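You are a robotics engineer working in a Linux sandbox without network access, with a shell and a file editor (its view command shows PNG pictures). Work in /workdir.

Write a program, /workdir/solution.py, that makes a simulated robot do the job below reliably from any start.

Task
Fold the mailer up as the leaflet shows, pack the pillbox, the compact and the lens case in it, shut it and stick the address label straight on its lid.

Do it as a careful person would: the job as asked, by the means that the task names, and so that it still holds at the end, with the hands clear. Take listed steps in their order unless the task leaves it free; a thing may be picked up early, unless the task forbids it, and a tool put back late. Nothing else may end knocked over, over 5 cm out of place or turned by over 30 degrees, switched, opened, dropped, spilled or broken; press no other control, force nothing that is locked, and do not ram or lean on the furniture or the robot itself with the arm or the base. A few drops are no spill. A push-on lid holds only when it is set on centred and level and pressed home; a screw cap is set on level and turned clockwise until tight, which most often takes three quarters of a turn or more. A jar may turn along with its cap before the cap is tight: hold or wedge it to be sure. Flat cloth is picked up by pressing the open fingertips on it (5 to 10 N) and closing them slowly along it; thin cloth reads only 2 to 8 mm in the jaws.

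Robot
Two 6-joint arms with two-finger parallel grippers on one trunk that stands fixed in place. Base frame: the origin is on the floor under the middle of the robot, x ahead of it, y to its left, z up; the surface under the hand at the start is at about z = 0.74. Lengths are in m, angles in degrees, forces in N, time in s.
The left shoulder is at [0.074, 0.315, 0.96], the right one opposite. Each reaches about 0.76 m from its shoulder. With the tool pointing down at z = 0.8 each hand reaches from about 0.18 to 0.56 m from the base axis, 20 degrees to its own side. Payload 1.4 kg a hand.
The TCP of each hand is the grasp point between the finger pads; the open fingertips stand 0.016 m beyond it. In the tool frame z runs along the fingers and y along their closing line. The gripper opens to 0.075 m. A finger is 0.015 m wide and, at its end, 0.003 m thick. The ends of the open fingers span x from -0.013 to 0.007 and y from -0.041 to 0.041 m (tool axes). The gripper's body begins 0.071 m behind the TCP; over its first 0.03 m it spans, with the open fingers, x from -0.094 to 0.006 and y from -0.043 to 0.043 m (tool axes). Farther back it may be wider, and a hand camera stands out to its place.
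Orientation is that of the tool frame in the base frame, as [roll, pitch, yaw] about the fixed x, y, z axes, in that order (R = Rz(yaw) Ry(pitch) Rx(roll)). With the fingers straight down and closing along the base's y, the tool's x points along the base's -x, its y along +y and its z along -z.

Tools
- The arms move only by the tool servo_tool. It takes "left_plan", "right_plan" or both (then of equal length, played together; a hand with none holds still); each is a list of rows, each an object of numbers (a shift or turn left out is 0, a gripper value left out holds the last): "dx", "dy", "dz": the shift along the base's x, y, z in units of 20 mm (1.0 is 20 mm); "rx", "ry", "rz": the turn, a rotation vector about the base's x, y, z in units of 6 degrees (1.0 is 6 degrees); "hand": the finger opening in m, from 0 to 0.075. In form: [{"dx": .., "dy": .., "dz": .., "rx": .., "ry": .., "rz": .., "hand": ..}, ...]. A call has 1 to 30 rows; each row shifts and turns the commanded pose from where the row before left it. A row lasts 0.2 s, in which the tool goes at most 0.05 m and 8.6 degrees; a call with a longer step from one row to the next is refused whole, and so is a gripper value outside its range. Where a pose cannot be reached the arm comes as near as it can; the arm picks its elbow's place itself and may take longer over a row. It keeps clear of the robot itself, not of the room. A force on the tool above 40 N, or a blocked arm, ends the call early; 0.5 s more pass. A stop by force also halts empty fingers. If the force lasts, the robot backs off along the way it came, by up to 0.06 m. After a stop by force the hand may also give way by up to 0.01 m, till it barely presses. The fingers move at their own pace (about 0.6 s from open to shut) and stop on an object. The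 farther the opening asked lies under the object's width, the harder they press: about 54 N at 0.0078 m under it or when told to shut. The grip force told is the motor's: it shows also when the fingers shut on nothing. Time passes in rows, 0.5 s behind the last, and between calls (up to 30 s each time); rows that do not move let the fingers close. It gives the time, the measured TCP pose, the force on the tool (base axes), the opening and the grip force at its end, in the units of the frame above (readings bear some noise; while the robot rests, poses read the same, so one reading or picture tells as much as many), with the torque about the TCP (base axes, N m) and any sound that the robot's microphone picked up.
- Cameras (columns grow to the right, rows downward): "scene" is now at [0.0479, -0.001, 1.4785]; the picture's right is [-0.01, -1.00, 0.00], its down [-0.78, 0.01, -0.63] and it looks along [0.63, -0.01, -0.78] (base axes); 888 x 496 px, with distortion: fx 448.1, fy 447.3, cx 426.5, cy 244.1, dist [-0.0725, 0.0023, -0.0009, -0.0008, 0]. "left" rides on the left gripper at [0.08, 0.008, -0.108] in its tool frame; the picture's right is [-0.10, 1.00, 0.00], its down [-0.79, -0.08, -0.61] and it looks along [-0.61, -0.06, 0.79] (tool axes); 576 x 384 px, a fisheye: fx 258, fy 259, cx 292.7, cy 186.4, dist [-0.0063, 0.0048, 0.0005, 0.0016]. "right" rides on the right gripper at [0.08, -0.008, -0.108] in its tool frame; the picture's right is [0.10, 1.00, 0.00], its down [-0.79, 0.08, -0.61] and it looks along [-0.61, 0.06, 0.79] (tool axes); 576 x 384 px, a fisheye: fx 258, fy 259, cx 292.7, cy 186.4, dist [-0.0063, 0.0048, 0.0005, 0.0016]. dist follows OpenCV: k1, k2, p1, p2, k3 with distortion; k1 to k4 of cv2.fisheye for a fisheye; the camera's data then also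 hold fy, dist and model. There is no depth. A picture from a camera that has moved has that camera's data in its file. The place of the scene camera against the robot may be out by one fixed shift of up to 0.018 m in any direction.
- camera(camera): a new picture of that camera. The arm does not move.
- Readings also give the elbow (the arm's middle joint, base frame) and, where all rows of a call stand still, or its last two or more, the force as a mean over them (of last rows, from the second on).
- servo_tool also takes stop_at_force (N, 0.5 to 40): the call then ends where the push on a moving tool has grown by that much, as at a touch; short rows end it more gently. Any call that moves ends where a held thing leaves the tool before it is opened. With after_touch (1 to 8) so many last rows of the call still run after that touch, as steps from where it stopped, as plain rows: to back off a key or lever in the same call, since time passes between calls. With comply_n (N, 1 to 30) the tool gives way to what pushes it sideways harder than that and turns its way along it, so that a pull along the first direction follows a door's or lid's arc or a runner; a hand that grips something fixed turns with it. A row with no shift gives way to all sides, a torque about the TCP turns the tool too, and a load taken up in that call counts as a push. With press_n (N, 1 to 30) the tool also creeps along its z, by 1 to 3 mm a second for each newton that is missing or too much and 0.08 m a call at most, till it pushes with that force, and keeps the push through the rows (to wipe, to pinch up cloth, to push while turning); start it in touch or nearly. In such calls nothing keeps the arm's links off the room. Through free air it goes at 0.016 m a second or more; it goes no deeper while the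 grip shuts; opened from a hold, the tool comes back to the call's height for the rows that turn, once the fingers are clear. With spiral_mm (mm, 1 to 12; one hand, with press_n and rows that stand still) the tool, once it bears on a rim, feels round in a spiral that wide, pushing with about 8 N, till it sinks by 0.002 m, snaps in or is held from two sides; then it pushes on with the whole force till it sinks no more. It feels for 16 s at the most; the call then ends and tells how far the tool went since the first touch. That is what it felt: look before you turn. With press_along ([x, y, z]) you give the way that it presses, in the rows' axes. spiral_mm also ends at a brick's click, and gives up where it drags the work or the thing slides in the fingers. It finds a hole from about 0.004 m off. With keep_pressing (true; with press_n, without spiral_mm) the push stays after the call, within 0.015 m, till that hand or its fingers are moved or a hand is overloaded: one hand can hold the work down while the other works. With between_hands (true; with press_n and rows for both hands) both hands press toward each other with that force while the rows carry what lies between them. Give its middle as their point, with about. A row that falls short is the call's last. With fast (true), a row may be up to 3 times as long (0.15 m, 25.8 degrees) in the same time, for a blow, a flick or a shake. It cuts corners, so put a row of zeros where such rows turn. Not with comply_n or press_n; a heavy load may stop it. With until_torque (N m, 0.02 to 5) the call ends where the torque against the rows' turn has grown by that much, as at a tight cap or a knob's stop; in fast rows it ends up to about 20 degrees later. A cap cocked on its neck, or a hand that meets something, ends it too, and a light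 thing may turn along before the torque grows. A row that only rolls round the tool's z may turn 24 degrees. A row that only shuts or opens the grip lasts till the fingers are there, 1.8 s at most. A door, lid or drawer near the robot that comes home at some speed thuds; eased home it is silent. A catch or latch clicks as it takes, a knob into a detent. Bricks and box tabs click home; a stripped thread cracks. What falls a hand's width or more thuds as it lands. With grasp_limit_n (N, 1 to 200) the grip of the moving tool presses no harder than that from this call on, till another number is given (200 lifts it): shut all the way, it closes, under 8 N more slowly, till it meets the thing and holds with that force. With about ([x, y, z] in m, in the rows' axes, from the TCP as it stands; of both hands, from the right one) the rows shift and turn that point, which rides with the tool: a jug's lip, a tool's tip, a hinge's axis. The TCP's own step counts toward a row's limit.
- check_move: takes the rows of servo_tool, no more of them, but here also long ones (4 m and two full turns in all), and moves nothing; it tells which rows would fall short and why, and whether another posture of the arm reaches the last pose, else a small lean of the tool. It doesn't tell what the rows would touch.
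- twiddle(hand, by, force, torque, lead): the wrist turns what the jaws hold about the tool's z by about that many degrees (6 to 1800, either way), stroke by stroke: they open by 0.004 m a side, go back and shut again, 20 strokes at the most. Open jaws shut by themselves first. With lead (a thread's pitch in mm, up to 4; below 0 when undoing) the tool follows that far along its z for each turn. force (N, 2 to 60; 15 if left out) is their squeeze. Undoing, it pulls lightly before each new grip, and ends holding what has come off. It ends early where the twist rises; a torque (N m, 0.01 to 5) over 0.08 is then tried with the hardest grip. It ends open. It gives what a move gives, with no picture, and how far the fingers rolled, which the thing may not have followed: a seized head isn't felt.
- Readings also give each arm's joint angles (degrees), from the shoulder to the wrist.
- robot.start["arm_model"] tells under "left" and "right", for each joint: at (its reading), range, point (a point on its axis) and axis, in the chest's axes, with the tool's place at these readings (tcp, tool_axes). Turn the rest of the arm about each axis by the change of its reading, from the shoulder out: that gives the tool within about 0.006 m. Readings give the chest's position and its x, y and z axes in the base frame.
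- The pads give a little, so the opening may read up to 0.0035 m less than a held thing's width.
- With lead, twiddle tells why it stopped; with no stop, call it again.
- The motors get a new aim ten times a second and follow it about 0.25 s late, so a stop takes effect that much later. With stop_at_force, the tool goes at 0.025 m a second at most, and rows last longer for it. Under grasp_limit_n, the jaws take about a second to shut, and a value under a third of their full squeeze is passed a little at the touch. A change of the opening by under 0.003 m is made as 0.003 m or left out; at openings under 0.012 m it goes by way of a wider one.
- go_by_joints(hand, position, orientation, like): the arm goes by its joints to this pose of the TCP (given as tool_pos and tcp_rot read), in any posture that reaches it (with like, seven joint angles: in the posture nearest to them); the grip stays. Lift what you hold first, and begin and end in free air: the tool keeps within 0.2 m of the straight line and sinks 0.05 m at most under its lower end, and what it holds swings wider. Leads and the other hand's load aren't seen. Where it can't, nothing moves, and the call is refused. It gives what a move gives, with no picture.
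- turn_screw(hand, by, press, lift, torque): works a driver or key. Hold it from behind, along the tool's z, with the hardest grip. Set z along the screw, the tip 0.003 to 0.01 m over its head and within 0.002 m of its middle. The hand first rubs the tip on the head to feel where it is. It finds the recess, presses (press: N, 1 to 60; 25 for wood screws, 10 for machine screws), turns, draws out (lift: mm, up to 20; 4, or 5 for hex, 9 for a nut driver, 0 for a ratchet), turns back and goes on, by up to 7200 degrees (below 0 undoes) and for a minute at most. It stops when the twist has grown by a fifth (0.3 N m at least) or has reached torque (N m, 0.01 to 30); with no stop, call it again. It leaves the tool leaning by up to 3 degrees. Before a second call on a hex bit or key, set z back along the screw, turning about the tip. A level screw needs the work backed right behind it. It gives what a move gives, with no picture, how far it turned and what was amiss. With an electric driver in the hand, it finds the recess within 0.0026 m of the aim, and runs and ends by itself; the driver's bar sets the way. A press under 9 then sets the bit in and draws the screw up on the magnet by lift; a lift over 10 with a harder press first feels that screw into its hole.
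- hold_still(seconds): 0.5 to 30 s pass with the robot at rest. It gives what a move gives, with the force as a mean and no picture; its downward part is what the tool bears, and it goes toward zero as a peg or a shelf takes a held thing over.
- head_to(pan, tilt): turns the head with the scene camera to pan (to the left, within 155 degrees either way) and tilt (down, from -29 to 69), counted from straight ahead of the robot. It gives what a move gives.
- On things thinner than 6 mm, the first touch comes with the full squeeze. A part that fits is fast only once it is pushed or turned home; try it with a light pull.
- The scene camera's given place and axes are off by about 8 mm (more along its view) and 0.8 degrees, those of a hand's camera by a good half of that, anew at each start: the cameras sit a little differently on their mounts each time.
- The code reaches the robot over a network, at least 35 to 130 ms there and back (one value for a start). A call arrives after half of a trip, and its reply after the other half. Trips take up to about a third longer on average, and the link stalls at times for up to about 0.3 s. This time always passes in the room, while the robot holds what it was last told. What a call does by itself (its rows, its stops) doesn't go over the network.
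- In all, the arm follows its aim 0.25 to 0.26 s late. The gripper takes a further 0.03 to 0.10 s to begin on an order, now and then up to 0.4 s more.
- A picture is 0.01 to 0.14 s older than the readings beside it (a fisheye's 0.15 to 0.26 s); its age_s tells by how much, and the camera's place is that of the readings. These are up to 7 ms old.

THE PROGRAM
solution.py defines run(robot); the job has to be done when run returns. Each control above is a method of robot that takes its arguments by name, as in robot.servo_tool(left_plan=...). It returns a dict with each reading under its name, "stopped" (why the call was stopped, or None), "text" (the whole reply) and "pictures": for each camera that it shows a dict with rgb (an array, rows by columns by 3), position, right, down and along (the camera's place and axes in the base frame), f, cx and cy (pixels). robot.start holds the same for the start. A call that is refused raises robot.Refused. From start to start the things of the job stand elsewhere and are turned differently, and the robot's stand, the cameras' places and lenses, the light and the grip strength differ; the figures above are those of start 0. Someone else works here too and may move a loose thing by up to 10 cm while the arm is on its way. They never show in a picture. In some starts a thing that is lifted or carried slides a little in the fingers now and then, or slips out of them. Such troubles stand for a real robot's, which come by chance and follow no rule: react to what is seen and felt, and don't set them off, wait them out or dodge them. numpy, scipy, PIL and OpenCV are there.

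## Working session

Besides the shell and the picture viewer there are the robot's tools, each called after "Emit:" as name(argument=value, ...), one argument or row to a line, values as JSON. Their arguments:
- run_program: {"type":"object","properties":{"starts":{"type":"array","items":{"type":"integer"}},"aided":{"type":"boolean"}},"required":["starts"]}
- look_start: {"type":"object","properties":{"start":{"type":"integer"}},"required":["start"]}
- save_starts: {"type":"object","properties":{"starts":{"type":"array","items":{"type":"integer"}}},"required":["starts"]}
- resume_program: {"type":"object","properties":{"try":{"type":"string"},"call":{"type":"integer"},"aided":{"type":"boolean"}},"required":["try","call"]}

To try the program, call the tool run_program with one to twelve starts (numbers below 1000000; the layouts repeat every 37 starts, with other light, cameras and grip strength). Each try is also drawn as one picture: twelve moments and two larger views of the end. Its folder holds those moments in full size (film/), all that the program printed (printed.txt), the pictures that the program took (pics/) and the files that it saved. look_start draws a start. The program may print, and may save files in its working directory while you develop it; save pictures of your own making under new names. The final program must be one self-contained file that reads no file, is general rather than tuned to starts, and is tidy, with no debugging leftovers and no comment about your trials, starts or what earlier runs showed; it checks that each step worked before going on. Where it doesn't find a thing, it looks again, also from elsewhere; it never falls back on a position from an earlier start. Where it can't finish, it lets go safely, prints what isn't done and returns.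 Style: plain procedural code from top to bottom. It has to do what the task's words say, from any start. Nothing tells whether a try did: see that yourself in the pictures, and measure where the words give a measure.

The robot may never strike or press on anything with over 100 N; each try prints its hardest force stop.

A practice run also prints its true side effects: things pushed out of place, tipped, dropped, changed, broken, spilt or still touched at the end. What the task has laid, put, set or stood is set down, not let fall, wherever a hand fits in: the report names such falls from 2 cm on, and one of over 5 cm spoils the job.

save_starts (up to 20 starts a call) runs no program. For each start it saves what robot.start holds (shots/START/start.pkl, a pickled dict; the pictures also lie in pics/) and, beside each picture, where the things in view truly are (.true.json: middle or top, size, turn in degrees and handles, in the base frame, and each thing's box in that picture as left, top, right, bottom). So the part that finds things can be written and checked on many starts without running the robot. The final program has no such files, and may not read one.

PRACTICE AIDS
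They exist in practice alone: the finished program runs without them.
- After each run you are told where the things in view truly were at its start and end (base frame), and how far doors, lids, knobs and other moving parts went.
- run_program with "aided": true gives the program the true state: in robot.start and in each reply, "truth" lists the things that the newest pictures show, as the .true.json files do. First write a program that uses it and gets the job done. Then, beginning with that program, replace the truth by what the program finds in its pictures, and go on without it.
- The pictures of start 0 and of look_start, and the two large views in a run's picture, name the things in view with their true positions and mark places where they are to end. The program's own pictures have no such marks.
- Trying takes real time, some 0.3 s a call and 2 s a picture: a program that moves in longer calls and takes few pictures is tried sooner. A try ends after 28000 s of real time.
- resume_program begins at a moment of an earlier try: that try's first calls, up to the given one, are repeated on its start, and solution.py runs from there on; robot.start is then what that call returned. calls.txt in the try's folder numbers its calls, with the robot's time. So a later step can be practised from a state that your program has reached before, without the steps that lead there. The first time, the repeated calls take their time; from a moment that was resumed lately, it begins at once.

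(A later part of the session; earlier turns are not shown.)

```bash
cd /workdir && wc -l src/*.py && cat src/things.py src/look.py
```

```text
   53 src/cam.py
  139 src/card.py
  150 src/dbg.py
  473 src/erect.py
   72 src/flat.py
  143 src/kin.py
  109 src/label.py
  137 src/look.py
   67 src/main.py
   78 src/model.py
  264 src/motion.py
  135 src/pack.py
   95 src/shut.py
   81 src/things.py
   27 src/tips.py
 2023 total


def disc(x, r):
    return [(x + r * math.cos(a), r * math.sin(a)) for a in np.arange(24) * math.pi / 12]


def oblong(x, length, width):
    return [(x + i * length / 2, j * width / 2) for i, j in ((1, 1), (-1, 1), (-1, -1), (1, -1))]


def tints(view):
    """How much each pixel has of each tint; the view's colours are shares of the table's."""
    r, g, b = np.moveaxis(view, -1, 0)
    bluish = np.clip((b / (r + 0.05) - 1.75) / 0.3, 0, 1)
    return {'pink': np.clip(np.minimum(r, b) - g, 0, 1) / 0.4, 'green': np.clip(g - np.maximum(r, 0.78 * b), 0, 1) / 0.3,
            'blue': bluish * b / 1.7, 'slate': bluish * np.clip(b / 0.7, 0, 1), 'white': np.minimum(b, 2 * r) / 1.5}


# For each thing: the height of its top, how far either way it may be turned, and the parts of its top as
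# (tint, outline, how much that tint counts against it when seen round the outline).
LOOKS = {'pillbox': (0.018, 90, [('blue', oblong(0, 0.098, 0.032), 0.5)]),
         'compact': (0.017, 0, [('pink', disc(0, 0.027), 0.5)]),
         'lens case': (0.017, 180, [('green', disc(0.016, 0.0135), 0.5), ('white', disc(-0.016, 0.0135), 0.7)]),
         'board': (0.01, 90, [('slate', oblong(0, 0.126, 0.246), 0.5)]),
         'label': (0.075, 90, [('white', oblong(0, 0.09, 0.06), 1.0), ('slate', oblong(0.072, 0.045, 0.11), 0.0)])}
SURE = {'pillbox': 0.4, 'compact': 0.4, 'lens case': 0.4, 'board': 0.3, 'label': 0.25}


def plan_view(pic, C, x, y, z):
    """The picture laid on the level z over the grid of x and y, in shares of the table's colour."""
    grid = np.stack(np.broadcast_arrays(x[:, None], y, z), -1)
    rgb = pic['rgb'].astype(np.float32)
    r, g, b = np.moveaxis(rgb, -1, 0) + 1
    wood = (r > 1.12 * g) & (g > 1.25 * b) & (r > 0.35 * np.percentile(r, 95))
    table = np.median(rgb[wood], 0) if wood.mean() > 0.03 else np.percentile(r, 70) * np.array([1, 0.78, 0.52])
    return (sample(rgb, project(pic, C, grid)) / table).astype(np.float32)


def match(pic, C, name, z, middle, reach, step, turns):
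    """The pose within reach of middle at which the thing's top, on the level z, fits best, and its score."""
    parts = LOOKS[name][2]
    half = int((max(np.linalg.norm(part[1], axis=1).max() for part in parts) + 0.008) / step) + 1
    line = np.arange(-half - int(reach / step), half + int(reach / step) + 1) * step
    tint = tints(plan_view(pic, C, middle[0] + line, middle[1] + line, z))
    best = (None, -9)
    for turn in turns:
        R, score = rz(math.radians(turn)), 0
        for colour, outline, against in parts:
            inner = np.zeros((2 * half + 1,) * 2, np.uint8)
            corners = (np.array(outline) @ R[:2, :2].T)[:, ::-1] / step + half
            cv2.fillPoly(inner, [np.round(corners * 16).astype(np.int32)], 255, cv2.LINE_AA, 4)
            ring = cv2.dilate(inner, cv2.getStructuringElement(cv2.MORPH_ELLIPSE, (2 * int(0.006 / step) + 1,) * 2)) - inner
            kernel = (inner / inner.sum() - against * (ring / ring.sum())).astype(np.float32)
            score = score + cv2.matchTemplate(tint[colour], kernel, cv2.TM_CCORR) / len(parts)
        i, j = np.unravel_index(score.argmax(), score.shape)
        if score[i, j] > best[1]:
            best = frame(R, (middle[0] + line[half + i], middle[1] + line[half + j], z)), float(score[i, j])
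    return best


def find(pic, C, name, base, middle, reach):
    """Pose of the top of a thing that stands on the level base, and its score."""
    height, turn, _ = LOOKS[name]
    T, _ = match(pic, C, name, base + height, middle, reach, 0.003, np.arange(-turn, turn + 1, 9))
    return match(pic, C, name, base + height, T[:2, 3], 0.008, 0.001, yaw_of(T) + (np.arange(-8, 8.1, 0.5) if turn else np.zeros(1)))


def outside(points, T, length, breadth):
    """How far the nearest of the points is from an oblong; below 0 if inside."""
    d = np.abs(apply(inv(T), points)[..., :2]) - (length / 2, breadth / 2)
    return np.min(np.linalg.norm(np.maximum(d, 0), axis=-1) + np.minimum(d.max(-1), 0))


def locate(pic, C, name, middle, reach):
    """Find a thing; a small one may stand on the board or on the table."""
    if name not in ('board', 'label'):
        T, score = find(pic, C, name, TABLE + LOOKS['board'][0], middle, reach)
        if outside(T[:3, 3], S['board'], 0.13, 0.25) < 0:
            return T, score
        middle, reach = T[:2, 3], 0.02
    return find(pic, C, name, TABLE, middle, reach)


FLOOR = TABLE + CARD / 2
SURVEY = (((0.0, 0.03, 0.08), 150, 10, 0), ((-0.03, 0.02, 0.07), 80, 13, -21), ((0.02, 0.0, 0.07), 130, 35, 0),
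          ((-0.06, -0.03, 0.07), 220, 5, 14), ((0.03, 0.07, 0.07), 180, 0, 25), ((-0.07, 0.03, 0.08), 130, -3, -9),
          ((0.0, 0.06, 0.09), 200, 30, 25))


def mirror(hand, T):
    """What is a pose for the left hand, as the same pose for this hand on its own side."""
    m = np.array([1, SIDE[hand], 1, 1])
    return T * m * m[:, None]


def find_blank():
    """A scene picture, and the flat blank's pose in that camera's axes."""
    for tilt in (56, 50, 63):
        S['reply'] = S['robot'].head_to(pan=0, tilt=tilt)
        pic = picture('scene')
        C = cam_pose(pic)
        maps = edge_maps(pic, arms_in(pic, C))
        B = search_card(pic, C, maps, frame(None, (0.44, -0.04, FLOOR)), {}, 0.3, 88)
        X, count = fit_blank(pic, inv(C) @ fit_card(pic, C, maps, B, {}, {})[0], (8, 6, 4, 3, 3))
        note('blank', count, (C @ X)[:3, 3] * 1000, yaw_of(C @ X))  #dev
        if count > 300:
            return pic, X
    raise Failed('the flat mailer is not to be seen')


def survey(hand, B):
    """Pictures of the blank from this hand in several postures."""
    base = np.array([0.06, 0.3 * SIDE[hand], FLOOR])
    middle = base + unit(B[:3, 3] - base) * min(np.linalg.norm(B[:3, 3] - base), 0.49)
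    above = moved(mirror(hand, pose((-0.04, 0.08, 0.15), 150)), *middle)
    move(0.2, **{hand: (above, WIDE)})
    views = []
    for key in SURVEY:
        T = moved(mirror(hand, pose(*key)), *middle)
        if reach_margin(hand, [blend(wanted(hand), T, s) for s in (0.25, 0.5, 0.75, 1)]) > 0.05:
            move(rest=2, **{hand: T})
            settle(hand, within=0.002, tries=1)
            views.append(dict(hand=hand, pic=picture(hand), q=motor_angles(hand), way=S[hand]['way'].copy()))
    move(0.2, **{hand: above})
    park(hand)
    return views


def fit_views(views, B):
    """Find the blank in the hands' pictures and calibrate the arms on them."""
    tips = {}
    for hand in SIDE:
        found = [(v['pic'], t) for v in views if v['hand'] == hand for t in [find_tips(v['pic'])] if t is not None]
        if found:
            tips[hand] = found[0][0], np.median([t for _, t in found], 0)
    starts = [planar(x, y) for x in (0, -0.018, 0.018) for y in (0, -0.018, 0.018)]
    for _ in range(3):
        for v in views:
            H = S[v['hand']]
            X = inv(fk(v['hand'], v['q'] + H['offset'] - H['play'] * v['way']) @ H['eye']) @ B
            v['X'], v['count'] = max((fit_blank(v['pic'], X @ start) for start in starts), key=lambda fit: fit[1])
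        good = [v for v in views if v['count'] > 110]
        B, misfit = calibrate(good, tips, B)
        starts = starts[:1]
        note('calibrated', [int(v['count']) for v in views], '%.2f' % misfit, B[:3, 3] * 1000, yaw_of(B))  #dev
    return B, misfit < 1.6 and all(sum(v['hand'] == hand for v in good) > 3 and hand in tips for hand in SIDE)


def get_bearings():
    """Find the blank, and on it learn where the hands and all cameras truly are."""
    park('left', 'right')
    pic, X = find_blank()
    for _ in range(3):
        before = cam_pose(pic) @ X
        B = up(planar(*before[:2, 3], yaw_of(before)), FLOOR)
        views = survey('left', B) + survey('right', B)
        pic, X = find_blank()
        shift = inv(before) @ cam_pose(pic) @ X
        if np.linalg.norm(shift[:2, 3]) > 0.004 or abs(yaw_of(shift)) > 1:
            continue
        B, good = fit_views(views, B)
        if good:
            S.update(box=B, scene=B @ inv(X), angles={})
            calibrated()  #dev
            return
    raise Failed('the arms could not be calibrated on the blank')


def look(guess=None, free=None):
    """Update the mailer's pose, and those of its angles that are free within a range, from the scene camera."""
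    angles, free = {**S['angles'], **(guess or {})}, free or {}
    for _ in range(2):
        pic, C = picture('scene'), S['scene']
        maps = edge_maps(pic, arms_in(pic, C))
        near = fit_card(pic, C, maps, S['box'], angles, free)
        far = fit_card(pic, C, maps, search_card(pic, C, maps, S['box'], angles, 0.12, 32), angles, free)
        B, found, fit = far if far[2] > near[2] + 0.04 else near
        looked(B, found, free, fit, near[2])  #dev
        if fit > 0.22:
            shift = np.linalg.norm(B[:3, 3] - S['box'][:3, 3])
            S.update(box=B, angles=found)
            return shift
    raise Failed('the mailer is not to be seen')


def has_moved():
    """Whether the mailer lies elsewhere than it did; the arms may hide much of it."""
    B = S['box']
    if look() > 0.006 or abs(yaw_of(inv(B) @ S['box'])) > 2.5:
        return True
    S['box'] = B
    return False


def spot(hand, *names):
    """Find things on the hand's side of the table with the scene camera, or else with that hand's camera."""
    names = list(names)
    for y in (None, 0.38, 0.2):
        if y is not None:
            move(0.18, **{hand: (mirror(hand, pose((0.33, y, 0.93), 180, 38)), WIDE)})
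        pic, C = (picture('scene'), S['scene']) if y is None else (picture(hand), eye_of(hand))
        for name in names[:]:
            T, score = locate(pic, C, name, (0.46, 0.22 if name in PACKING else 0.38 * SIDE[hand]), 0.4 if name in PACKING else 0.3)
            spotted(name, T, score)  #dev
            if score > SURE[name]:
                S[name] = T
                names.remove(name)
            elif name == 'board':
                break
        if not names:
            return
    raise Failed('the %s is not to be seen' % names[0])


def find_stands():
    spot('left', 'board')
    spot('right', 'label')
    park('left', 'right')
```

```bash
cd /workdir && cat src/pack.py src/main.py
```

```text
# For each thing: its length and width, its place in the mailer, and the hand's heading there with its roll on
# the way in and at the floor.
PACKING = {'pillbox': (0.098, 0.032, (0.022, 0.0), 90, -14, -14), 'compact': (0.056, 0.056, (-0.008, 0.029), 180, -6, -6),
           'lens case': (0.062, 0.03, (-0.012, -0.034), 90, -10, -2)}
PADS = (0.002, 0, 0)


def in_mailer(T):
    return outside(T[:3, 3], S['box'], 0.113, 0.16) < 0


def sticks_out(name, T):
    """How far a packed thing reaches into the room that the wings and the tuck flap need."""
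    length, breadth = PACKING[name][:2]
    r = 0.005 if name == 'pillbox' else breadth / 2
    x, y, _ = apply(inv(S['box']) @ T, [(*p, 0) for p in oblong(0, length - 2 * r, breadth - 2 * r)]).T
    return max(np.abs(y).max() + r - 0.073, -x.min() + r - 0.05)


def best_grip(name, T, others):
    """The hand's pose on a thing, the breadth that it takes, its pitch, and whether it can go into the mailer so."""
    length, breadth = PACKING[name][:2]
    base = T[2, 3] - LOOKS[name][0]
    turns = {'pillbox': (0, 180), 'lens case': (0, 90, 180, 270), 'compact': range(0, 360, 15)}[name]
    found = []
    for turn, pitch, roll in itertools.product(turns, (26, 20, 32, 38, 42), (0, 4, -4, 8, -8, 13, -13)):
        lengthwise = name == 'lens case' and turn % 180 > 0
        size = length if lengthwise else breadth
        half = min(size + 0.024, WIDE) / 2
        G = pose((*T[:2, 3], base + 0.0045 + 0.7 * half * abs(math.sin(math.radians(roll)))), yaw_of(T) + turn, pitch, roll, PADS)
        fingers = apply(G, list(itertools.product((-0.012, 0.007), (-half - 0.008, half + 0.008), (0,))))
        free = min([outside(fingers, P, *PACKING[other][:2]) for other, P in others.items()] + [0.01])
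        direct = pitch <= 32 and abs(roll) <= 4 and not lengthwise
        cost = abs(pitch - 26) / 12 + abs(roll) / 6 + 2 * (not direct) - 200 * free + abs((yaw_of(T) + turn) % 360 - 170) / 150
        if reach_margin('left', [G, up(G, 0.06)]) > 0.04:
            found.append((cost, G, size, pitch, direct))
    if not found:
        raise Failed('the %s is out of reach' % name)
    return min(found, key=lambda grip: grip[0])[1:]


def holding(size):
    return size - 0.007 < width('left') < size + 0.005


def pick_up(name, T, others):
    """Take a thing with the left hand. Gives the grip's figures."""
    G, size, _, _ = best_grip(name, T, others)
    opening = min(size + 0.024, WIDE)
    over = max((moved(G, -back, 0, 0.13) for back in (0, 0.03, 0.06)), key=lambda P: min(reach_margin('left', [P]), 0.1))
    move(0.18, left=[(over, opening), up(G, 0.05)])
    settle('left', within=0.002, tries=2)
    seen, score = locate(picture('left'), eye_of('left'), name, T[:2, 3], 0.03)
    note('hover', name, '%.2f' % score, (seen - T)[:3, 3] * 1000, '%.1f' % yaw_of(inv(T) @ seen))  #dev
    if score < SURE[name] or np.linalg.norm(seen[:2, 3] - T[:2, 3]) > 0.025:
        raise Failed('the %s was moved' % name)
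    G, size, pitch, direct = best_grip(name, seen, others)
    move(left=[(up(G, 0.05), min(size + 0.024, WIDE)), up(G, 0.022)])
    settle('left')
    move(0.05, left=G)
    stay('left', 2, 0.0, grasp_limit_n=15)
    note('gripped', name, width('left'), pitch, direct)  #dev
    if not holding(size):
        raise Failed('the %s was missed' % name)
    S['load'] = inv(G) @ up(seen, -LOOKS[name][0])
    move(left=up(G, 0.04))
    return size, pitch, direct


def let_go(size):
    """Press what the left hand holds lightly on what is under it, and open."""
    move(0.04, left=(wanted('left'), None, (0, 0, -2)))
    move(rest=2, options=dict(grasp_limit_n=200), left=(None, min(size + 0.006, WIDE), NO_PUSH))
    S['load'] = None


def set_aside():
    """Set what the left hand holds down on the table beside the mailer, lying as it is easiest to take."""
    def grip(turn):
        return S['box'] @ frame(rz(math.radians(turn)), (-0.02, 0.17, TABLE - FLOOR)) @ inv(S['load'])

    G = min((grip(turn) for turn in (0, 180)), key=lambda G: abs(yaw_of(G) % 360 - 135))
    move(0.1, left=[up(G, 0.045), up(G, 0.02)])
    settle('left')
    move(0.04, left=G)
    let_go(width('left') + 0.01)
    lift_off('left')


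def put_in(name, size, pitch):
    length, _, (x, y), heading, roll_in, roll = PACKING[name]
    tilt = math.radians(max(pitch - 28, 0))

    def at(z, roll, x=x, y=y):
        return pose((x, y, 0.0065 + z + length / 2 * tilt), heading, min(pitch, 28), roll, PADS)

    play('left', [pose((-0.03, 0.175, 0.05), 160, pitch, 0, PADS), pose((-0.03, 0.16, 0.088), 150, pitch, 0, PADS), at(0.08, roll_in)], 0.1)
    if holding(size) and has_moved():
        play('left', [at(0.08, roll_in)], 0.1)
    if not holding(size):
        S['load'] = None
        raise Failed('the %s has slipped from the fingers' % name)
    play('left', [at(0.05, roll_in), at(0.02, (roll_in + roll) / 2)], 0.08)
    settle('left')
    peek('held', 'left')  #dev
    play('left', [at(0, roll)], 0.04)
    let_go(size)
    if name == 'pillbox':
        play('left', [at(0.025, roll), (at(0.024, 0, -0.024), 0.0), at(0.002, 0, -0.024), at(0.002, -4, -0.004),
                      (at(0.002, -13, 0.018), None, (1, 0, 0)), (at(0.014, -5, 0.0), None, NO_PUSH), at(0.1, 0, 0.0)])
    else:
        play('left', [at(0.02, (roll_in + roll) / 2), at(0.05, roll_in), at(0.1, roll_in)], 0.1)
    play('left', [pose((-0.04, 0.17, 0.13), 140, 20)], 0.15)


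def pack(name):
    """Put a thing into the mailer. One that can only be taken awkwardly is first set down nearer."""
    for _ in range(3):
        park('left')
        look(free={'lid': (-15, 15)})
        put_back()
        later = list(PACKING)[list(PACKING).index(name) + 1:]
        spot('left', 'board', name, *later)
        T = S[name]
        if in_mailer(T):
            note('packed', name, (inv(S['box']) @ T)[:2, 3] * 1000, yaw_of(inv(S['box']) @ T), 'out %.1f' % (sticks_out(name, T) * 1000))  #dev
            return
        size, pitch, direct = pick_up(name, T, {other: S[other] for other in later})
        if direct:
            put_in(name, size, pitch)
        else:
            set_aside()
    raise Failed('the %s is not in the mailer' % name)


def retreat():
    """Let go safely of whatever is held, and bring both hands back."""
    if S.get('load') is not None:
        set_aside()
    for hand in SIDE:
        relax(hand, min(width(hand) + 0.02, WIDE))
    for hand in sorted(SIDE, key=lambda hand: -where(hand)[2, 3]):
        T = wanted(hand)
        rise = np.clip(0.95 - T[2, 3], 0.04, 0.11)
        ways = [up(T, rise), moved(T, -0.03, 0, rise), T @ frame(None, (0, 0, -rise))]
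        move(0.08, **{hand: max(ways, key=lambda way: min(reach_margin(hand, [blend(T, way, 0.5), way]), 0.02))})
        aim_at(hand, wanted(hand))
        park(hand)


def attempt(step, free=None, tries=3):
    """Do a step. Where it fails, stand back, look at how the mailer and its free flaps are now, and try again."""
    for left in range(tries, 0, -1):
        try:
            return step()
        except (Failed, S['robot'].Refused) as trouble:
            note('TROUBLE', trouble)  #dev
            peek('trouble')  #dev
            retreat()
            if left == 1:
                raise
            if free is not None:
                look(free=free)


def job():
    """The steps in their order: what each is, how it is done, and which flaps it may leave anywhere within a range."""
    walls = {'front': (-3, 115), 'back': (-3, 95)}
    steps = [('finding the blank', get_bearings, None), ('finding the board and the feeder', find_stands, {}),
             ('raising the back wall', fold_back, walls), ('raising the front wall', fold_front, walls)]
    for hand in ('right', 'left'):
        name = hand + ' inner'
        steps.append(('lifting the %s side' % hand, partial(pry_up, hand, INNER, name, 32), {name: (-3, 75)}))
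    for hand in ('left', 'right'):
        ears = {'%s %s ear' % (hand, wall): (-60, 120) for wall in walls}
        steps.append(('folding the %s ears in' % hand, partial(fold_ears, hand), {**walls, **ears}))
    for hand, step in (('right', fold_first_side), ('left', fold_second_side)):
        side = {hand + ' outer': (-3, 93), hand + ' inner': (0, 100)}
        steps.append(('locking the %s side wall' % hand, partial(step, hand), {**side, **walls}))
    steps += [('packing the ' + name, partial(pack, name), {}) for name in PACKING]
    lid = {'lid': (-15, 93), 'tuck': (-20, 100)}
    steps += [('folding the %s wing in' % hand, partial(fold_wing, hand), lid) for hand in SIDE]
    return steps + [('shutting the lid', shut, lid), ('sticking the label on', stick_label, {})]


def run(robot):
    begin(robot)
    steps = job()
    steps = resume(robot, steps)  #dev
    for k, (name, step, free) in enumerate(steps):
        checkpoint(name)  #dev
        try:
            attempt(step, free)
        except (Failed, robot.Refused) as trouble:
            print('Stopped at %s: %s.' % (name, trouble))
            print('Not done: %s.' % ', '.join(name for name, _, _ in steps[k:]))
            finish()  #dev
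            return
    finish()  #dev
    print('The mailer is packed, shut and labelled.')
```

```bash
cd /workdir && cat src/erect.py
```

```text
OTHER = {'left': 'right', 'right': 'left'}
WALL = 0.063
# A flap that is pried off the table: its crease (x across it, toward the floor), which way round the hand stands
# to it, and the hand's pitch.
FRONT = planar(-0.0565, 0.04), -1, 38
INNER = planar(0, 0.158, -90), 1, 27
ON_FLAT_TUCK = pose((0.243, 0.055, 0.002), 110, 40)


def in_base(hand, key, B):
    """A key is a pose or (pose, opening, push) in the axes B, as the left hand would play it."""
    T, grip, push = (key + (None,) * 2)[:3] if isinstance(key, tuple) else (key, None, None)
    if push is not None:
        s = SIDE[hand]
        push = ((wrench(push) * (1, s, 1, s, 1, s)).reshape(2, 3) @ B[:3, :3].T).ravel()
    return None if T is None else B @ mirror(hand, T), grip, push


def play(hand, keys, speed=0.06, rest=1, **options):
    """Lead the hand through keys in the mailer's axes."""
    move(speed, rest, options, **{hand: [in_base(hand, key, S['box']) for key in keys]})


def strain(hand, keys, speed=0.06, gain=0.7):
    """Play keys under load, a call each, making up for what the hand falls short by."""
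    for key in keys:
        play(hand, [key], speed)
        make_up(hand, gain)


def approach(hand, keys):
    play(hand, keys, 0.15)
    settle(hand)


def local(hand):
    return mirror(hand, inv(S['box']) @ where(hand))


def panel(name, **angles):
    """Frame of a panel, of the left one where there are two, at these angles."""
    def full(part):
        return part if part in PANELS else 'left ' + part.replace('_', ' ')
    return panel_frames({full(part): a for part, a in angles.items()})[full(name)]


def hold(hand, T, force=18, high=0.08):
    """Press the shut fingertips on the card."""
    approach(hand, [(up(T, high), 0.0), up(T, 0.016)])
    play(hand, [T, (None, None, (0, 0, -force))], 0.03)


def lift_off(hand, high=0.09):
    unload(hand)
    move(**{hand: [up(wanted(hand), 0.01), up(wanted(hand), high)]})


def jaws(flap, x, z, roll=0, y=0):
    """The hand across a flap's crease, with the point y of its closing line at x and z."""
    crease, way, pitch = flap
    return crease @ pose((x, 0, z), -90 * way, pitch, way * roll, (0.005, -way * y, 0))


def pry(hand, flap, strokes):
    """One fingertip holds the card down at the crease, while the other presses on the flap's edge and rolls it up."""
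    crease, way, _ = flap
    inward, x = crease[:3, 0], 0.0075
    for stroke in range(strokes):
        play(hand, [jaws(flap, x, 0.01, 2, WIDE / 2)], 0.12)
        settle(hand, tries=3)
        play(hand, [jaws(flap, x, 0.002, 2, WIDE / 2)], 0.02)
        play(hand, [(None, None, 1.5 * inward + (0, 0, -10)), (None, None, 3 * inward + (0, 0, -22))], rest=2)
        stay(hand, 1, 0.042, grasp_limit_n=13)
        gap = width(hand)
        x = apply(inv(crease) @ local(hand), (0.005, -way * gap / 2, 0))[0]
        note('squeezed', gap, '%.1f' % (x * 1000))  #dev
        play(hand, [(jaws(flap, x, 0.002, roll, gap / 2), None, inward + (0, 0, -22)) for roll in (-5, -15, -28, -36, -43)], rest=6)
        play(hand, [(jaws(flap, x, 0.002, -43, WIDE / 2), WIDE, (0, 0, -10))], 0.12, grasp_limit_n=200)
        x = 0.004
        play(hand, [(jaws(flap, x, 0.008, -38, WIDE / 2), None, NO_PUSH), jaws(flap, x, 0.011, -20, WIDE / 2)], 0.12)
    play(hand, [jaws(flap, x, 0.1, -5, WIDE / 2)], 0.15)


def pry_up(hand, flap, name, enough):
    """Pry at a flat flap until it stays up by enough degrees to be gripped."""
    for _ in range(5):
        if S['angles'].get(name, 0) >= enough:
            return
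        play(hand, [(jaws(flap, 0.0075, 0.1, 2, WIDE / 2), WIDE), jaws(flap, 0.0075, 0.04, 2, WIDE / 2)], 0.15)
        if flap is FRONT and has_moved():
            lift_off(hand)
            raise Failed('the mailer was moved')
        pry(hand, flap, 2 if S['angles'].get(name, 0) < 12 else 1)
        park(hand)
        look({name: 28}, {name: (-3, 60)})
    if S['angles'][name] < enough - 6:
        raise Failed('a flap would not come up')


def take(hand, flap, angle, slack=0.0, push=NO_PUSH):
    """Shut the jaws on a slanting flap, raising it upright as they shut."""
    deep = min(0.026, WALL * math.sin(math.radians(angle)) - 0.002)
    keys = []
    for a in np.radians(np.linspace(min(angle, 80), 90, 7)):
        gap = min(deep / math.tan(a) + CARD / math.sin(a) + slack, WIDE - 0.004) * (a < 1.57)
        keys.append((jaws(flap, -WALL * math.cos(a) - 0.0015, WALL * math.sin(a) - deep, 0, -gap / 2), gap, push))
    T, gap, _ = keys[0]
    T, gap = moved(T, *flap[0][:3, 0] * -0.003), min(gap + 0.012, WIDE)
    approach(hand, [(up(T, 0.08), gap), up(T, 0.004)])
    play(hand, keys, 0.05, 3)
    note('taken', width(hand), S['reply'][hand + '_grip_force'])  #dev
    if not 0.0008 < width(hand) < 0.006:
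        raise Failed('a flap was missed')


def room(points):
    """How far the points are from the board, and from the feeder."""
    return outside(points, S['board'], 0.13, 0.25), outside(points, S['label'] @ planar(0.025, 0), 0.145, 0.12)


def work_place():
    """The y at which the mailer and the hands have most room between the board and the feeder."""
    def merit(y):
        fingers = room(np.array([(0.42 + x, y + side, 0) for x in (-0.02, 0.02) for side in (-0.235, 0.235)]))[0]
        hands = room(np.array([(0.42 + x, y + side, 0) for x in np.arange(-0.1, 0.11, 0.02) for side in (-0.26, 0.26)]))[1]
        return min(*room(RIM + (0.42, y, 0)), fingers, hands, 0.03) - 0.2 * abs(y)
    return max(np.arange(-0.07, 0.071, 0.005), key=merit)


def turning_place(hand, grasp, y):
    """The place near y at which both hands reach to turn the floor over."""
    def merit(place):
        B = up(planar(*place), FLOOR)
        reach = min(reach_margin(hand, [B @ mirror(hand, lift_key(grasp, a, 97 - a)[0]) for a in (120, 143)]),
                    reach_margin(OTHER[hand], [B @ mirror(OTHER[hand], up(ON_FLAT_TUCK, 0.03))]))
        return min(*room(apply(B, RIM)), 0.02) + min(reach - 0.1, 0) - 0.05 * math.hypot(place[0] - 0.365, place[1] - y)
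    return max(itertools.product((0.365, 0.35, 0.335), np.arange(-0.07, 0.071, 0.01)), key=merit)


def slide_path(hand, grasp, x, y):
    """Poses that take the mailer to a place, square to the robot, clear of other things and within reach."""
    start, end = np.array([*S['box'][:2, 3], yaw_of(S['box'])]), np.array([x, y, 0])
    farthest = max(apply(S['box'], RIM)[:, 0].max(), 0.73)

    def path(shares):
        via = start + (end - start) * shares
        return [up(planar(*p), FLOOR) for p in [*np.linspace(start, via, 6)[1:], *np.linspace(via, end, 6)[1:]]]

    def merit(shares):
        points = np.concatenate([apply(B, RIM[::3]) for B in path(shares)])
        reach = reach_margin(hand, [B @ mirror(hand, grasp) for B in path(shares)])
        return min(*room(points), farthest + 0.015 - points[:, 0].max(), 0.015, reach - 0.05) - 0.002 * np.ptp(shares)
    return path(max(itertools.product((0.5, 0, 1), repeat=3), key=merit))


def front_hand():
    """The hand that best reaches the front wall where the blank lies."""
    def merit(hand):
        poses = [S['box'] @ mirror(hand, jaws(FRONT, 0.005, z, roll, WIDE / 2)) for z, roll in ((0.1, 2), (0, 2), (0, -43))]
        behind = min(apply(T, [(0.08, 0, -0.125), (-0.044, 0, -0.2)])[:, 0].min() for T in poses)
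        return min(reach_margin(hand, poses), 4 * (behind - 0.19))
    note('front hand', ['%.2f' % merit(hand) for hand in SIDE])  #dev
    return max(SIDE, key=merit)


def grasp_on_front(hand):
    """The hand's pose on the front wall, as it would be on the flat blank."""
    T = local(hand)
    angle = math.degrees(math.atan2(T[0, 1], T[2, 1]))
    look({'front': angle})
    x, y, _ = (inv(panel('front', front=angle)) @ local(hand))[:3, 3]
    note('grasp %.1f %.1f at %.1f' % (x * 1000, y * 1000, angle), width(hand))  #dev
    if width(hand) < 0.0008 or not -0.112 < x < -0.07 or abs(y) > 0.075:
        raise Failed('the front wall has slipped from the fingers')
    return pose((x, y, 0), 90, FRONT[2], -90)


def lift_key(grasp, floor, front, lift=0, twist=0, along=0):
    """The front wall in the hand, at an angle to the floor, which is itself tilted up about the back crease."""
    tilt = planar(0.0565, 0) @ frame(ry(math.radians(floor))) @ planar(-0.0565, 0)
    T = tilt @ panel('front', front=front) @ grasp
    force = tilt[:3, :3] @ (along, 0, lift)
    return T, None, np.r_[force, np.cross(apply(tilt, (-0.0565, 0.02, 0)) - apply(T, (0, 0, -TIP)), force) + (0, twist, 0)]


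def slide(hand, grasp, x, y):
    """Slide the mailer along the table by its front wall. Gives the grasp as it is then."""
    unload(hand)
    key = lift_key(grasp, 0, 78)
    path = slide_path(hand, key[0], x, y)
    move(0.08, **{hand: [in_base(hand, key, B) for B in [S['box']] + path]})
    settle(hand, tries=2)
    S['box'] = path[-1]
    return grasp_on_front(hand)


def fold_back():
    """Crease the back wall: one hand holds the lid down, the other turns the floor up and over by the front wall."""
    hand = front_hand()
    other, y = OTHER[hand], work_place()
    S['place'] = 0.42, y
    note('work place', '%.3f' % y, hand)  #dev
    pry_up(hand, FRONT, 'front', 26)
    take(hand, FRONT, S['angles']['front'], push=(0, 0, -2.5, 0, 0.2, 0))
    grasp = grasp_on_front(hand)
    note('turning place', np.multiply(turning_place(hand, grasp, y), 1000))  #dev
    grasp = slide(hand, grasp, *turning_place(hand, grasp, y))

    def keys(*rows):
        return [lift_key(grasp, *row) for row in rows]

    if S['angles'].get('back', 0) < 25:
        hold(other, pose((0.092, 0.05, 0.002), 80, 42))
        play(hand, keys((5, 72, 1), (20, 58, 2, -0.1), (40, 42, 2.7, -0.15), (60, 28, 3, -0.17), (74, 20, 3.2, -0.17)), 0.07, 4)
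        play(hand, keys((55, 35, 1.5, -0.1), (36, 50, 0, 0, 2)), 0.08)
        lift_off(other, 0.02)
    else:
        play(hand, keys((20, 62), (S['angles']['back'], 50, 0, 0, 2)), 0.08)
        play(other, [(pose((0.2, 0.25, 0.06), 110, 40), 0.0)], 0.15)
    hold(other, ON_FLAT_TUCK, 15, 0.02)
    strain(hand, keys((55, 40, 2, -0.08, 4), (76, 22, 3.2, -0.15, 5), (100, -6, 4, -0.2, 5), (120, -26, 4.2, -0.22, 4),
                      *[(143, -46, 4.5, -0.22, 4)] * 3))
    wait(4)
    unload(hand)
    play(hand, keys((120, -26, 2, -0.15, 3), (100, -6, 1, -0.1, 2), (80, 18, 0, -0.05, 1)), 0.08)
    lift_off(other, 0.02)
    play(other, [pose((0.2, 0.25, 0.04), 110, 40), pose((0.0, 0.32, 0.15), 140, 10)], 0.15)
    park(other)
    play(hand, keys((50, 45), (25, 62), (0, 78)), 0.08)
    look({'back': 65, 'front': 78}, {'back': (20, 95)})
    grasp = slide(hand, grasp_on_front(hand), *S['place'])
    strain(hand, keys((0, 100, -2.5, 0.22), (0, 122, -2.5, 0.22)))
    unload(hand)
    play(hand, keys((0, 100), (0, 80)) + [(None, 0.04)], rest=3)
    lift_off(hand)
    park(hand)
    look({'front': 68}, {'back': (20, 95), 'front': (35, 100)})
    if S['angles']['back'] < 48:
        raise Failed('the back wall does not stay up')


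def put_back():
    """Where the mailer has strayed from the work place, slide it back by its front wall."""
    goal = up(planar(*S['place']), FLOOR)
    off = inv(goal) @ S['box']
    if np.linalg.norm(off[:2, 3]) < 0.018 and abs(yaw_of(off)) < 5:
        return
    note('put back', off[:2, 3] * 1000, yaw_of(off))  #dev
    hand = 'left' if S['box'][1, 3] > 0 else 'right'
    T = lift_key(pose((-0.1, 0.04, 0), 90, FRONT[2], -90), 0, min(S['angles']['front'], 88))[0]
    approach(hand, [(moved(T, -0.02, 0, 0.09), 0.03), up(T, 0.035)])
    play(hand, [T, (None, 0.0)], rest=4, grasp_limit_n=200)
    if not 0.0008 < width(hand) < 0.006:
        raise Failed('the front wall was missed')
    S['box'] = goal
    play(hand, [T], 0.08)
    settle(hand, tries=2)
    stay(hand, 3, 0.03)
    play(hand, [up(T, 0.035), moved(T, -0.02, 0, 0.09)], 0.12)
    park(hand)
    look()


def fold_front(hand='right'):
    """Press the front wall over onto the floor, so that it springs back to upright."""
    def key(angle, force):
        a = math.radians(min(180 - angle, max(22, 165 - angle)))
        return (pose(apply(panel('front', front=angle), (-0.0985, 0.04, -0.002)), 90, 36, 0, (0.005, -0.015, 0)), 0.03,
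                (force * math.sin(a), 0, -force * math.cos(a)))

    hold(OTHER[hand], pose((0.028, 0.055, 0.002), 90, 32), 20)
    edge = -0.0565 - WALL * max(math.cos(math.radians(S['angles']['front'])), 0.05)
    T = pose((edge - 0.009, 0.04, 0.04), 90, 36, 0, (0.005, -0.015, 0))
    approach(hand, [(up(T, 0.07), 0.03), T])
    play(hand, [key(90, 1), key(110, 3), key(130, 5), key(142, 8)], 0.05)
    for row in ((150, 13), (158, 17), (164, 19)):
        play(hand, [key(*row)], 0.03, 6)
    wait(3)
    play(hand, [key(angle, 0) for angle in (150, 120, 95, 80)], 0.12)
    lift_off(hand, 0.06)
    lift_off(OTHER[hand])
    park('left', 'right')
    ears = [hand + ' front ear' for hand in SIDE]
    look({'front': 93, **dict.fromkeys(ears, -42)}, {'front': (72, 115), 'back': (40, 95), **dict.fromkeys(ears, (-65, 15))})
    if S['angles']['front'] < 82:
        raise Failed('the front wall does not stay up')


def ear_keys(which, wall):
    """The way to an ear, the push that bends it far in, and the way back."""
    def at(ear, along, heading, pitch, roll, force=0.0, out=0.034):
        F = panel(which + '_ear', **{which: wall, which + '_ear': ear})
        p = apply(F, ((0.0565 + along) * (1 if which == 'back' else -1), 0.085 + out, -0.006))
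        return pose(p, -heading, pitch, roll, (0.002, 0, 0)), 0.0, F[:3, 2] * force

    if which == 'front':
        to = [(pose((-0.118, 0.116, 0.1), -125, 0, 16), 0.0), pose((-0.118, 0.116, 0.014), -115, 0, 16)]
        push = ((0, 0.014, 115, 0, 26, 0.5), (45, 0.013, 140, 0, 25, 1), (90, 0.014, 170, 8, 26, 1.4),
                (120, 0.015, 185, 6, 24, 1.6), (140, 0.014, 185, 2, 20, 1.7), (162, 0.013, 185, 0, 15, 1.8))
        back = ((135, 0.016, 185, 4, 20), (110, 0.018, 180, 8, 20), (72, 0.03, 175, 12, 20))
    else:
        to = [(pose((0.1, 0.18, 0.11), 180, 15, 45), 0.0), pose((0.105, 0.145, 0.06), 180, 7, 45), pose((0.09, 0.128, 0.012), 180, 2, 45)]
        push = ((0, 0.016, 180, 0, 45, 0.5, 0.041), (25, 0.014, 180, 5, 42, 1, 0.04), (55, 0.012, 180, 18, 35, 1.1, 0.038),
                (90, 0.012, 180, 30, 22, 1.2), (120, 0.012, 180, 38, 20, 1.3), (140, 0.012, 180, 40, 20, 1.5),
                (162, 0.012, 180, 42, 15, 1.7))
        back = ((135, 0.012, 180, 40, 20), (110, 0.012, 180, 38, 20), (72, 0.025, 180, 30, 25))
    return to, [at(*row) for row in push], [at(*row) for row in back]


def fold_ears(hand):
    """Bend both ears of one side in, while the other hand holds the floor down."""
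    ears = {which: '%s %s ear' % (hand, which) for which in ('back', 'front')}
    put_back()
    hold(OTHER[hand], pose((0.005, 0.035, 0.002), 180, 15, 15), 18, 0.11)
    for which, name in ears.items():
        if S['angles'].get(name, 0) < 70:
            to, push, back = ear_keys(which, min(90, S['angles'][which]))
            approach(hand, to)
            play(hand, push, rest=3)
            make_up(hand)
            stay(hand, 8)
            unload(hand)
            play(hand, back + [up(back[-1][0], 0.1)], 0.12)
    lift_off(OTHER[hand], 0.11)
    park('left', 'right')
    look(dict.fromkeys(ears.values(), 88), {**dict.fromkeys(ears.values(), (-50, 120)), 'back': (40, 95), 'front': (72, 110)})
    if min(S['angles'][name] for name in ears.values()) < 70:
        raise Failed('an ear does not stay in')


def span(P, Q, heading, pitch):
    """The pose and the opening that put the fingertips at P (the tool's -y) and Q."""
    y, x = unit(Q - P), pose((0, 0, 0), heading)[:3, 0]
    x = unit(x - y * (x @ y))
    R = np.c_[x, y, np.cross(x, y)] @ ry(-math.radians(pitch))
    return frame(R, (P + Q) / 2 - R @ (0.005, 0, 0)), np.linalg.norm(Q - P)


def on_ear(wall, grip=0.0, force=0, ear=90):
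    return pose(apply(panel('back_ear', back=wall, back_ear=ear), (0.0825, 0.119, 0)), 180, wall - 55), grip, (0, 0, -force)


def on_side(z, grip=None, force=0, twist=0, inward=0):
    """The jaws astride the double side wall; the gripper's body bears on the strip along its top, and a twist
    about that strip takes the inner wall's foot outward."""
    T, F = pose((0.042, 0.0845, z), 180, 49), np.array((0, -inward, -force))
    strip = frame(None, (0, 0.0845, WALL))
    T = strip @ frame(rx(0.06 * twist)) @ inv(strip) @ T
    return T, grip, np.r_[F, np.cross(T[:3, :3] @ (0.006, 0, -0.071), F) + (twist, 0, 0)]


def raise_side(hand):
    """Take the inner wall and crease the outer one by it."""
    def key(outer, slant, force):
        F = panel('inner', outer=outer, inner=slant - outer) @ inv(panel('inner', inner=90))
        return F @ jaws(INNER, 0, WALL - 0.026), None, panel('outer', outer=outer)[:3, 2] * force

    if S['angles'].get(hand + ' outer', 0) > 25:
        return
    take(hand, INNER, S['angles'][hand + ' inner'], 0.012)
    play(hand, [key(15, 92, 2.5), key(35, 94, 2.5), key(60, 96, 2), key(87, 98, 2), key(70, 97, 0.5), key(52, 95, 0)], rest=2)
    stay(hand, 3, 0.04)
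    lift_off(hand, 0.045)


def roll_side(hand):
    """With a fingertip on each wall, roll the inner one over the ears."""
    def start(outer, top, inner, roll, grip, force, out):
        F = panel('inner', outer=outer, top=top, inner=inner)
        return pose(apply(F, (0.036, 0.158 + out, -0.003)), 180, 47, roll, (0.005, -grip / 2, 0)), grip, F[:3, 2] * force

    def vee(outer, top, inner, on_inner, on_outer, force=2.5):
        F, G = panel('inner', outer=outer, top=top, inner=inner), panel('outer', outer=outer)
        T, grip = span(apply(F, (0.036, 0.158 + on_inner, -0.0015)), apply(G, (0.036, 0.088 + on_outer, -0.0015)), 180, 47)
        return T, grip, F[:3, 2] * 2.5 + G[:3, 2] * force

    T = pose((0.036, 0.165, 0.085), 180, 47, 38, (0.005, -0.03, 0))
    approach(hand, [(moved(T, -0.02, 0, 0.04), 0.06), T])
    play(hand, [start(66, 2, 50, 42, 0.06, 2, 0.035), start(74, 5, 68, 46, 0.056, 2.7, 0.033),
                vee(88, 9, 78, 0.033, 0.043, 1.5), vee(91, 10, 100, 0.035, 0.038), vee(90, 10, 120, 0.036, 0.036),
                vee(90, 10, 140, 0.036, 0.036), on_side(0.028, 0.017), on_side(0.023, 0.015)], 0.05, 2)
    tell('astride', hand)  #dev


def narrow(hand):
    """Bring the jaws just as close as the double wall is thick, without gripping it."""
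    asked = 0.0104
    for _ in range(5):
        stay(hand, 4, asked)
        note('narrow', '%.4f' % asked, width(hand), S['reply'][hand + '_grip_force'])  #dev
        tight, loose = S['reply'][hand + '_grip_force'] > 9 and width(hand) < 0.0108, width(hand) > 0.0113
        if not tight and not loose:
            return
        asked += 0.0004 if tight else -0.0004
        stay(hand, 3, 0.015)
    stay(hand, 4, 0.0112)


def seat_side(hand):
    """Press on the strip until the tabs have clicked into the floor, then press them right home."""
    def press(force, twist, rest):
        play(hand, [on_side(0.013, None, 5, twist), on_side(0.011, None, force, twist, force / 5)], 0.01, rest)
        tell('press %d' % force, hand)  #dev

    clicks = S['heard']
    for _ in range(3):
        narrow(hand)
        play(hand, [on_side(0.015, None, 3)], 0.02)
        for force, twist in ((14, 0.1), (20, 0.3), (24, 0.1), (27, 0.3)):
            if S['heard'] == clicks:
                press(force, twist, 7)
        play(hand, [on_side(0.013, None, 4)], 0.01, 2)
        if S['heard'] > clicks:
            break
        play(hand, [on_side(0.023, None, 0), (None, 0.015)], 0.02, 3)
    stay(hand, 3, 0.022)
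    press(24, 0, 8)
    press(27, 0, 12)
    play(hand, [on_side(0.013, None, 4), on_side(0.023, None, 0)], 0.02, 2)
    stay(hand, 3, 0.045)
    play(hand, [moved(on_side(0.024)[0], -0.02, 0, 0.08)], 0.08)
    tell('left', hand)  #dev


def look_at_side(hand):
    outer, top, inner, *ears = [hand + part for part in (' outer', ' top', ' inner', ' front ear', ' back ear')]
    look(dict.fromkeys([outer, top, inner, *ears, 'back', 'front'], 89), {outer: (30, 93), 'back': (55, 93), 'lid': (-15, 10)})
    if S['angles'][outer] < 78:
        S['angles'].update({top: 38, inner: 72})
        raise Failed('the %s side wall has not locked' % hand)


def fold_first_side(hand):
    """The other hand holds the back wall upright by its own ear, and the mailer down with it."""
    other = OTHER[hand]
    put_back()
    key = on_ear(S['angles']['back'] + 2, 0.03, 0, S['angles'][other + ' back ear'])
    approach(other, [(moved(key[0], -0.03, 0, 0.07), 0.03), key])
    stay(other, 3, 0.0)
    if not 0.0008 < width(other) < 0.006:
        raise Failed('an ear was missed')
    play(other, [on_ear(75, force=2), on_ear(88, force=6), on_ear(92, force=12)], 0.05, 3)
    look({'back': 90, other + ' back ear': 90})
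    raise_side(hand)
    roll_side(hand)
    seat_side(hand)
    play(other, [on_ear(90)], 0.03, 3)
    stay(other, 3, 0.025)
    play(other, [moved(on_ear(90)[0], -0.03, 0, 0.08)], 0.12)
    park('left', 'right')
    look_at_side(hand)


def fold_second_side(hand):
    """The other hand holds the mailer by the side wall that is locked."""
    other, T = OTHER[hand], pose((0.03, 0.0845, 0.028), 180, 42)
    put_back()
    approach(other, [(moved(T, -0.02, 0, 0.09), 0.035), up(T, 0.02)])
    play(other, [T])
    stay(other, 3, 0.0, grasp_limit_n=25)
    if not 0.007 < width(other) < 0.013:
        raise Failed('the side wall was missed')
    play(other, [(None, None, (0, 0, -10))])
    look()
    raise_side(hand)
    roll_side(hand)
    seat_side(hand)
    relax(other, 0.03)
    lift_off(other)
    park('left', 'right')
    look_at_side(hand)
```

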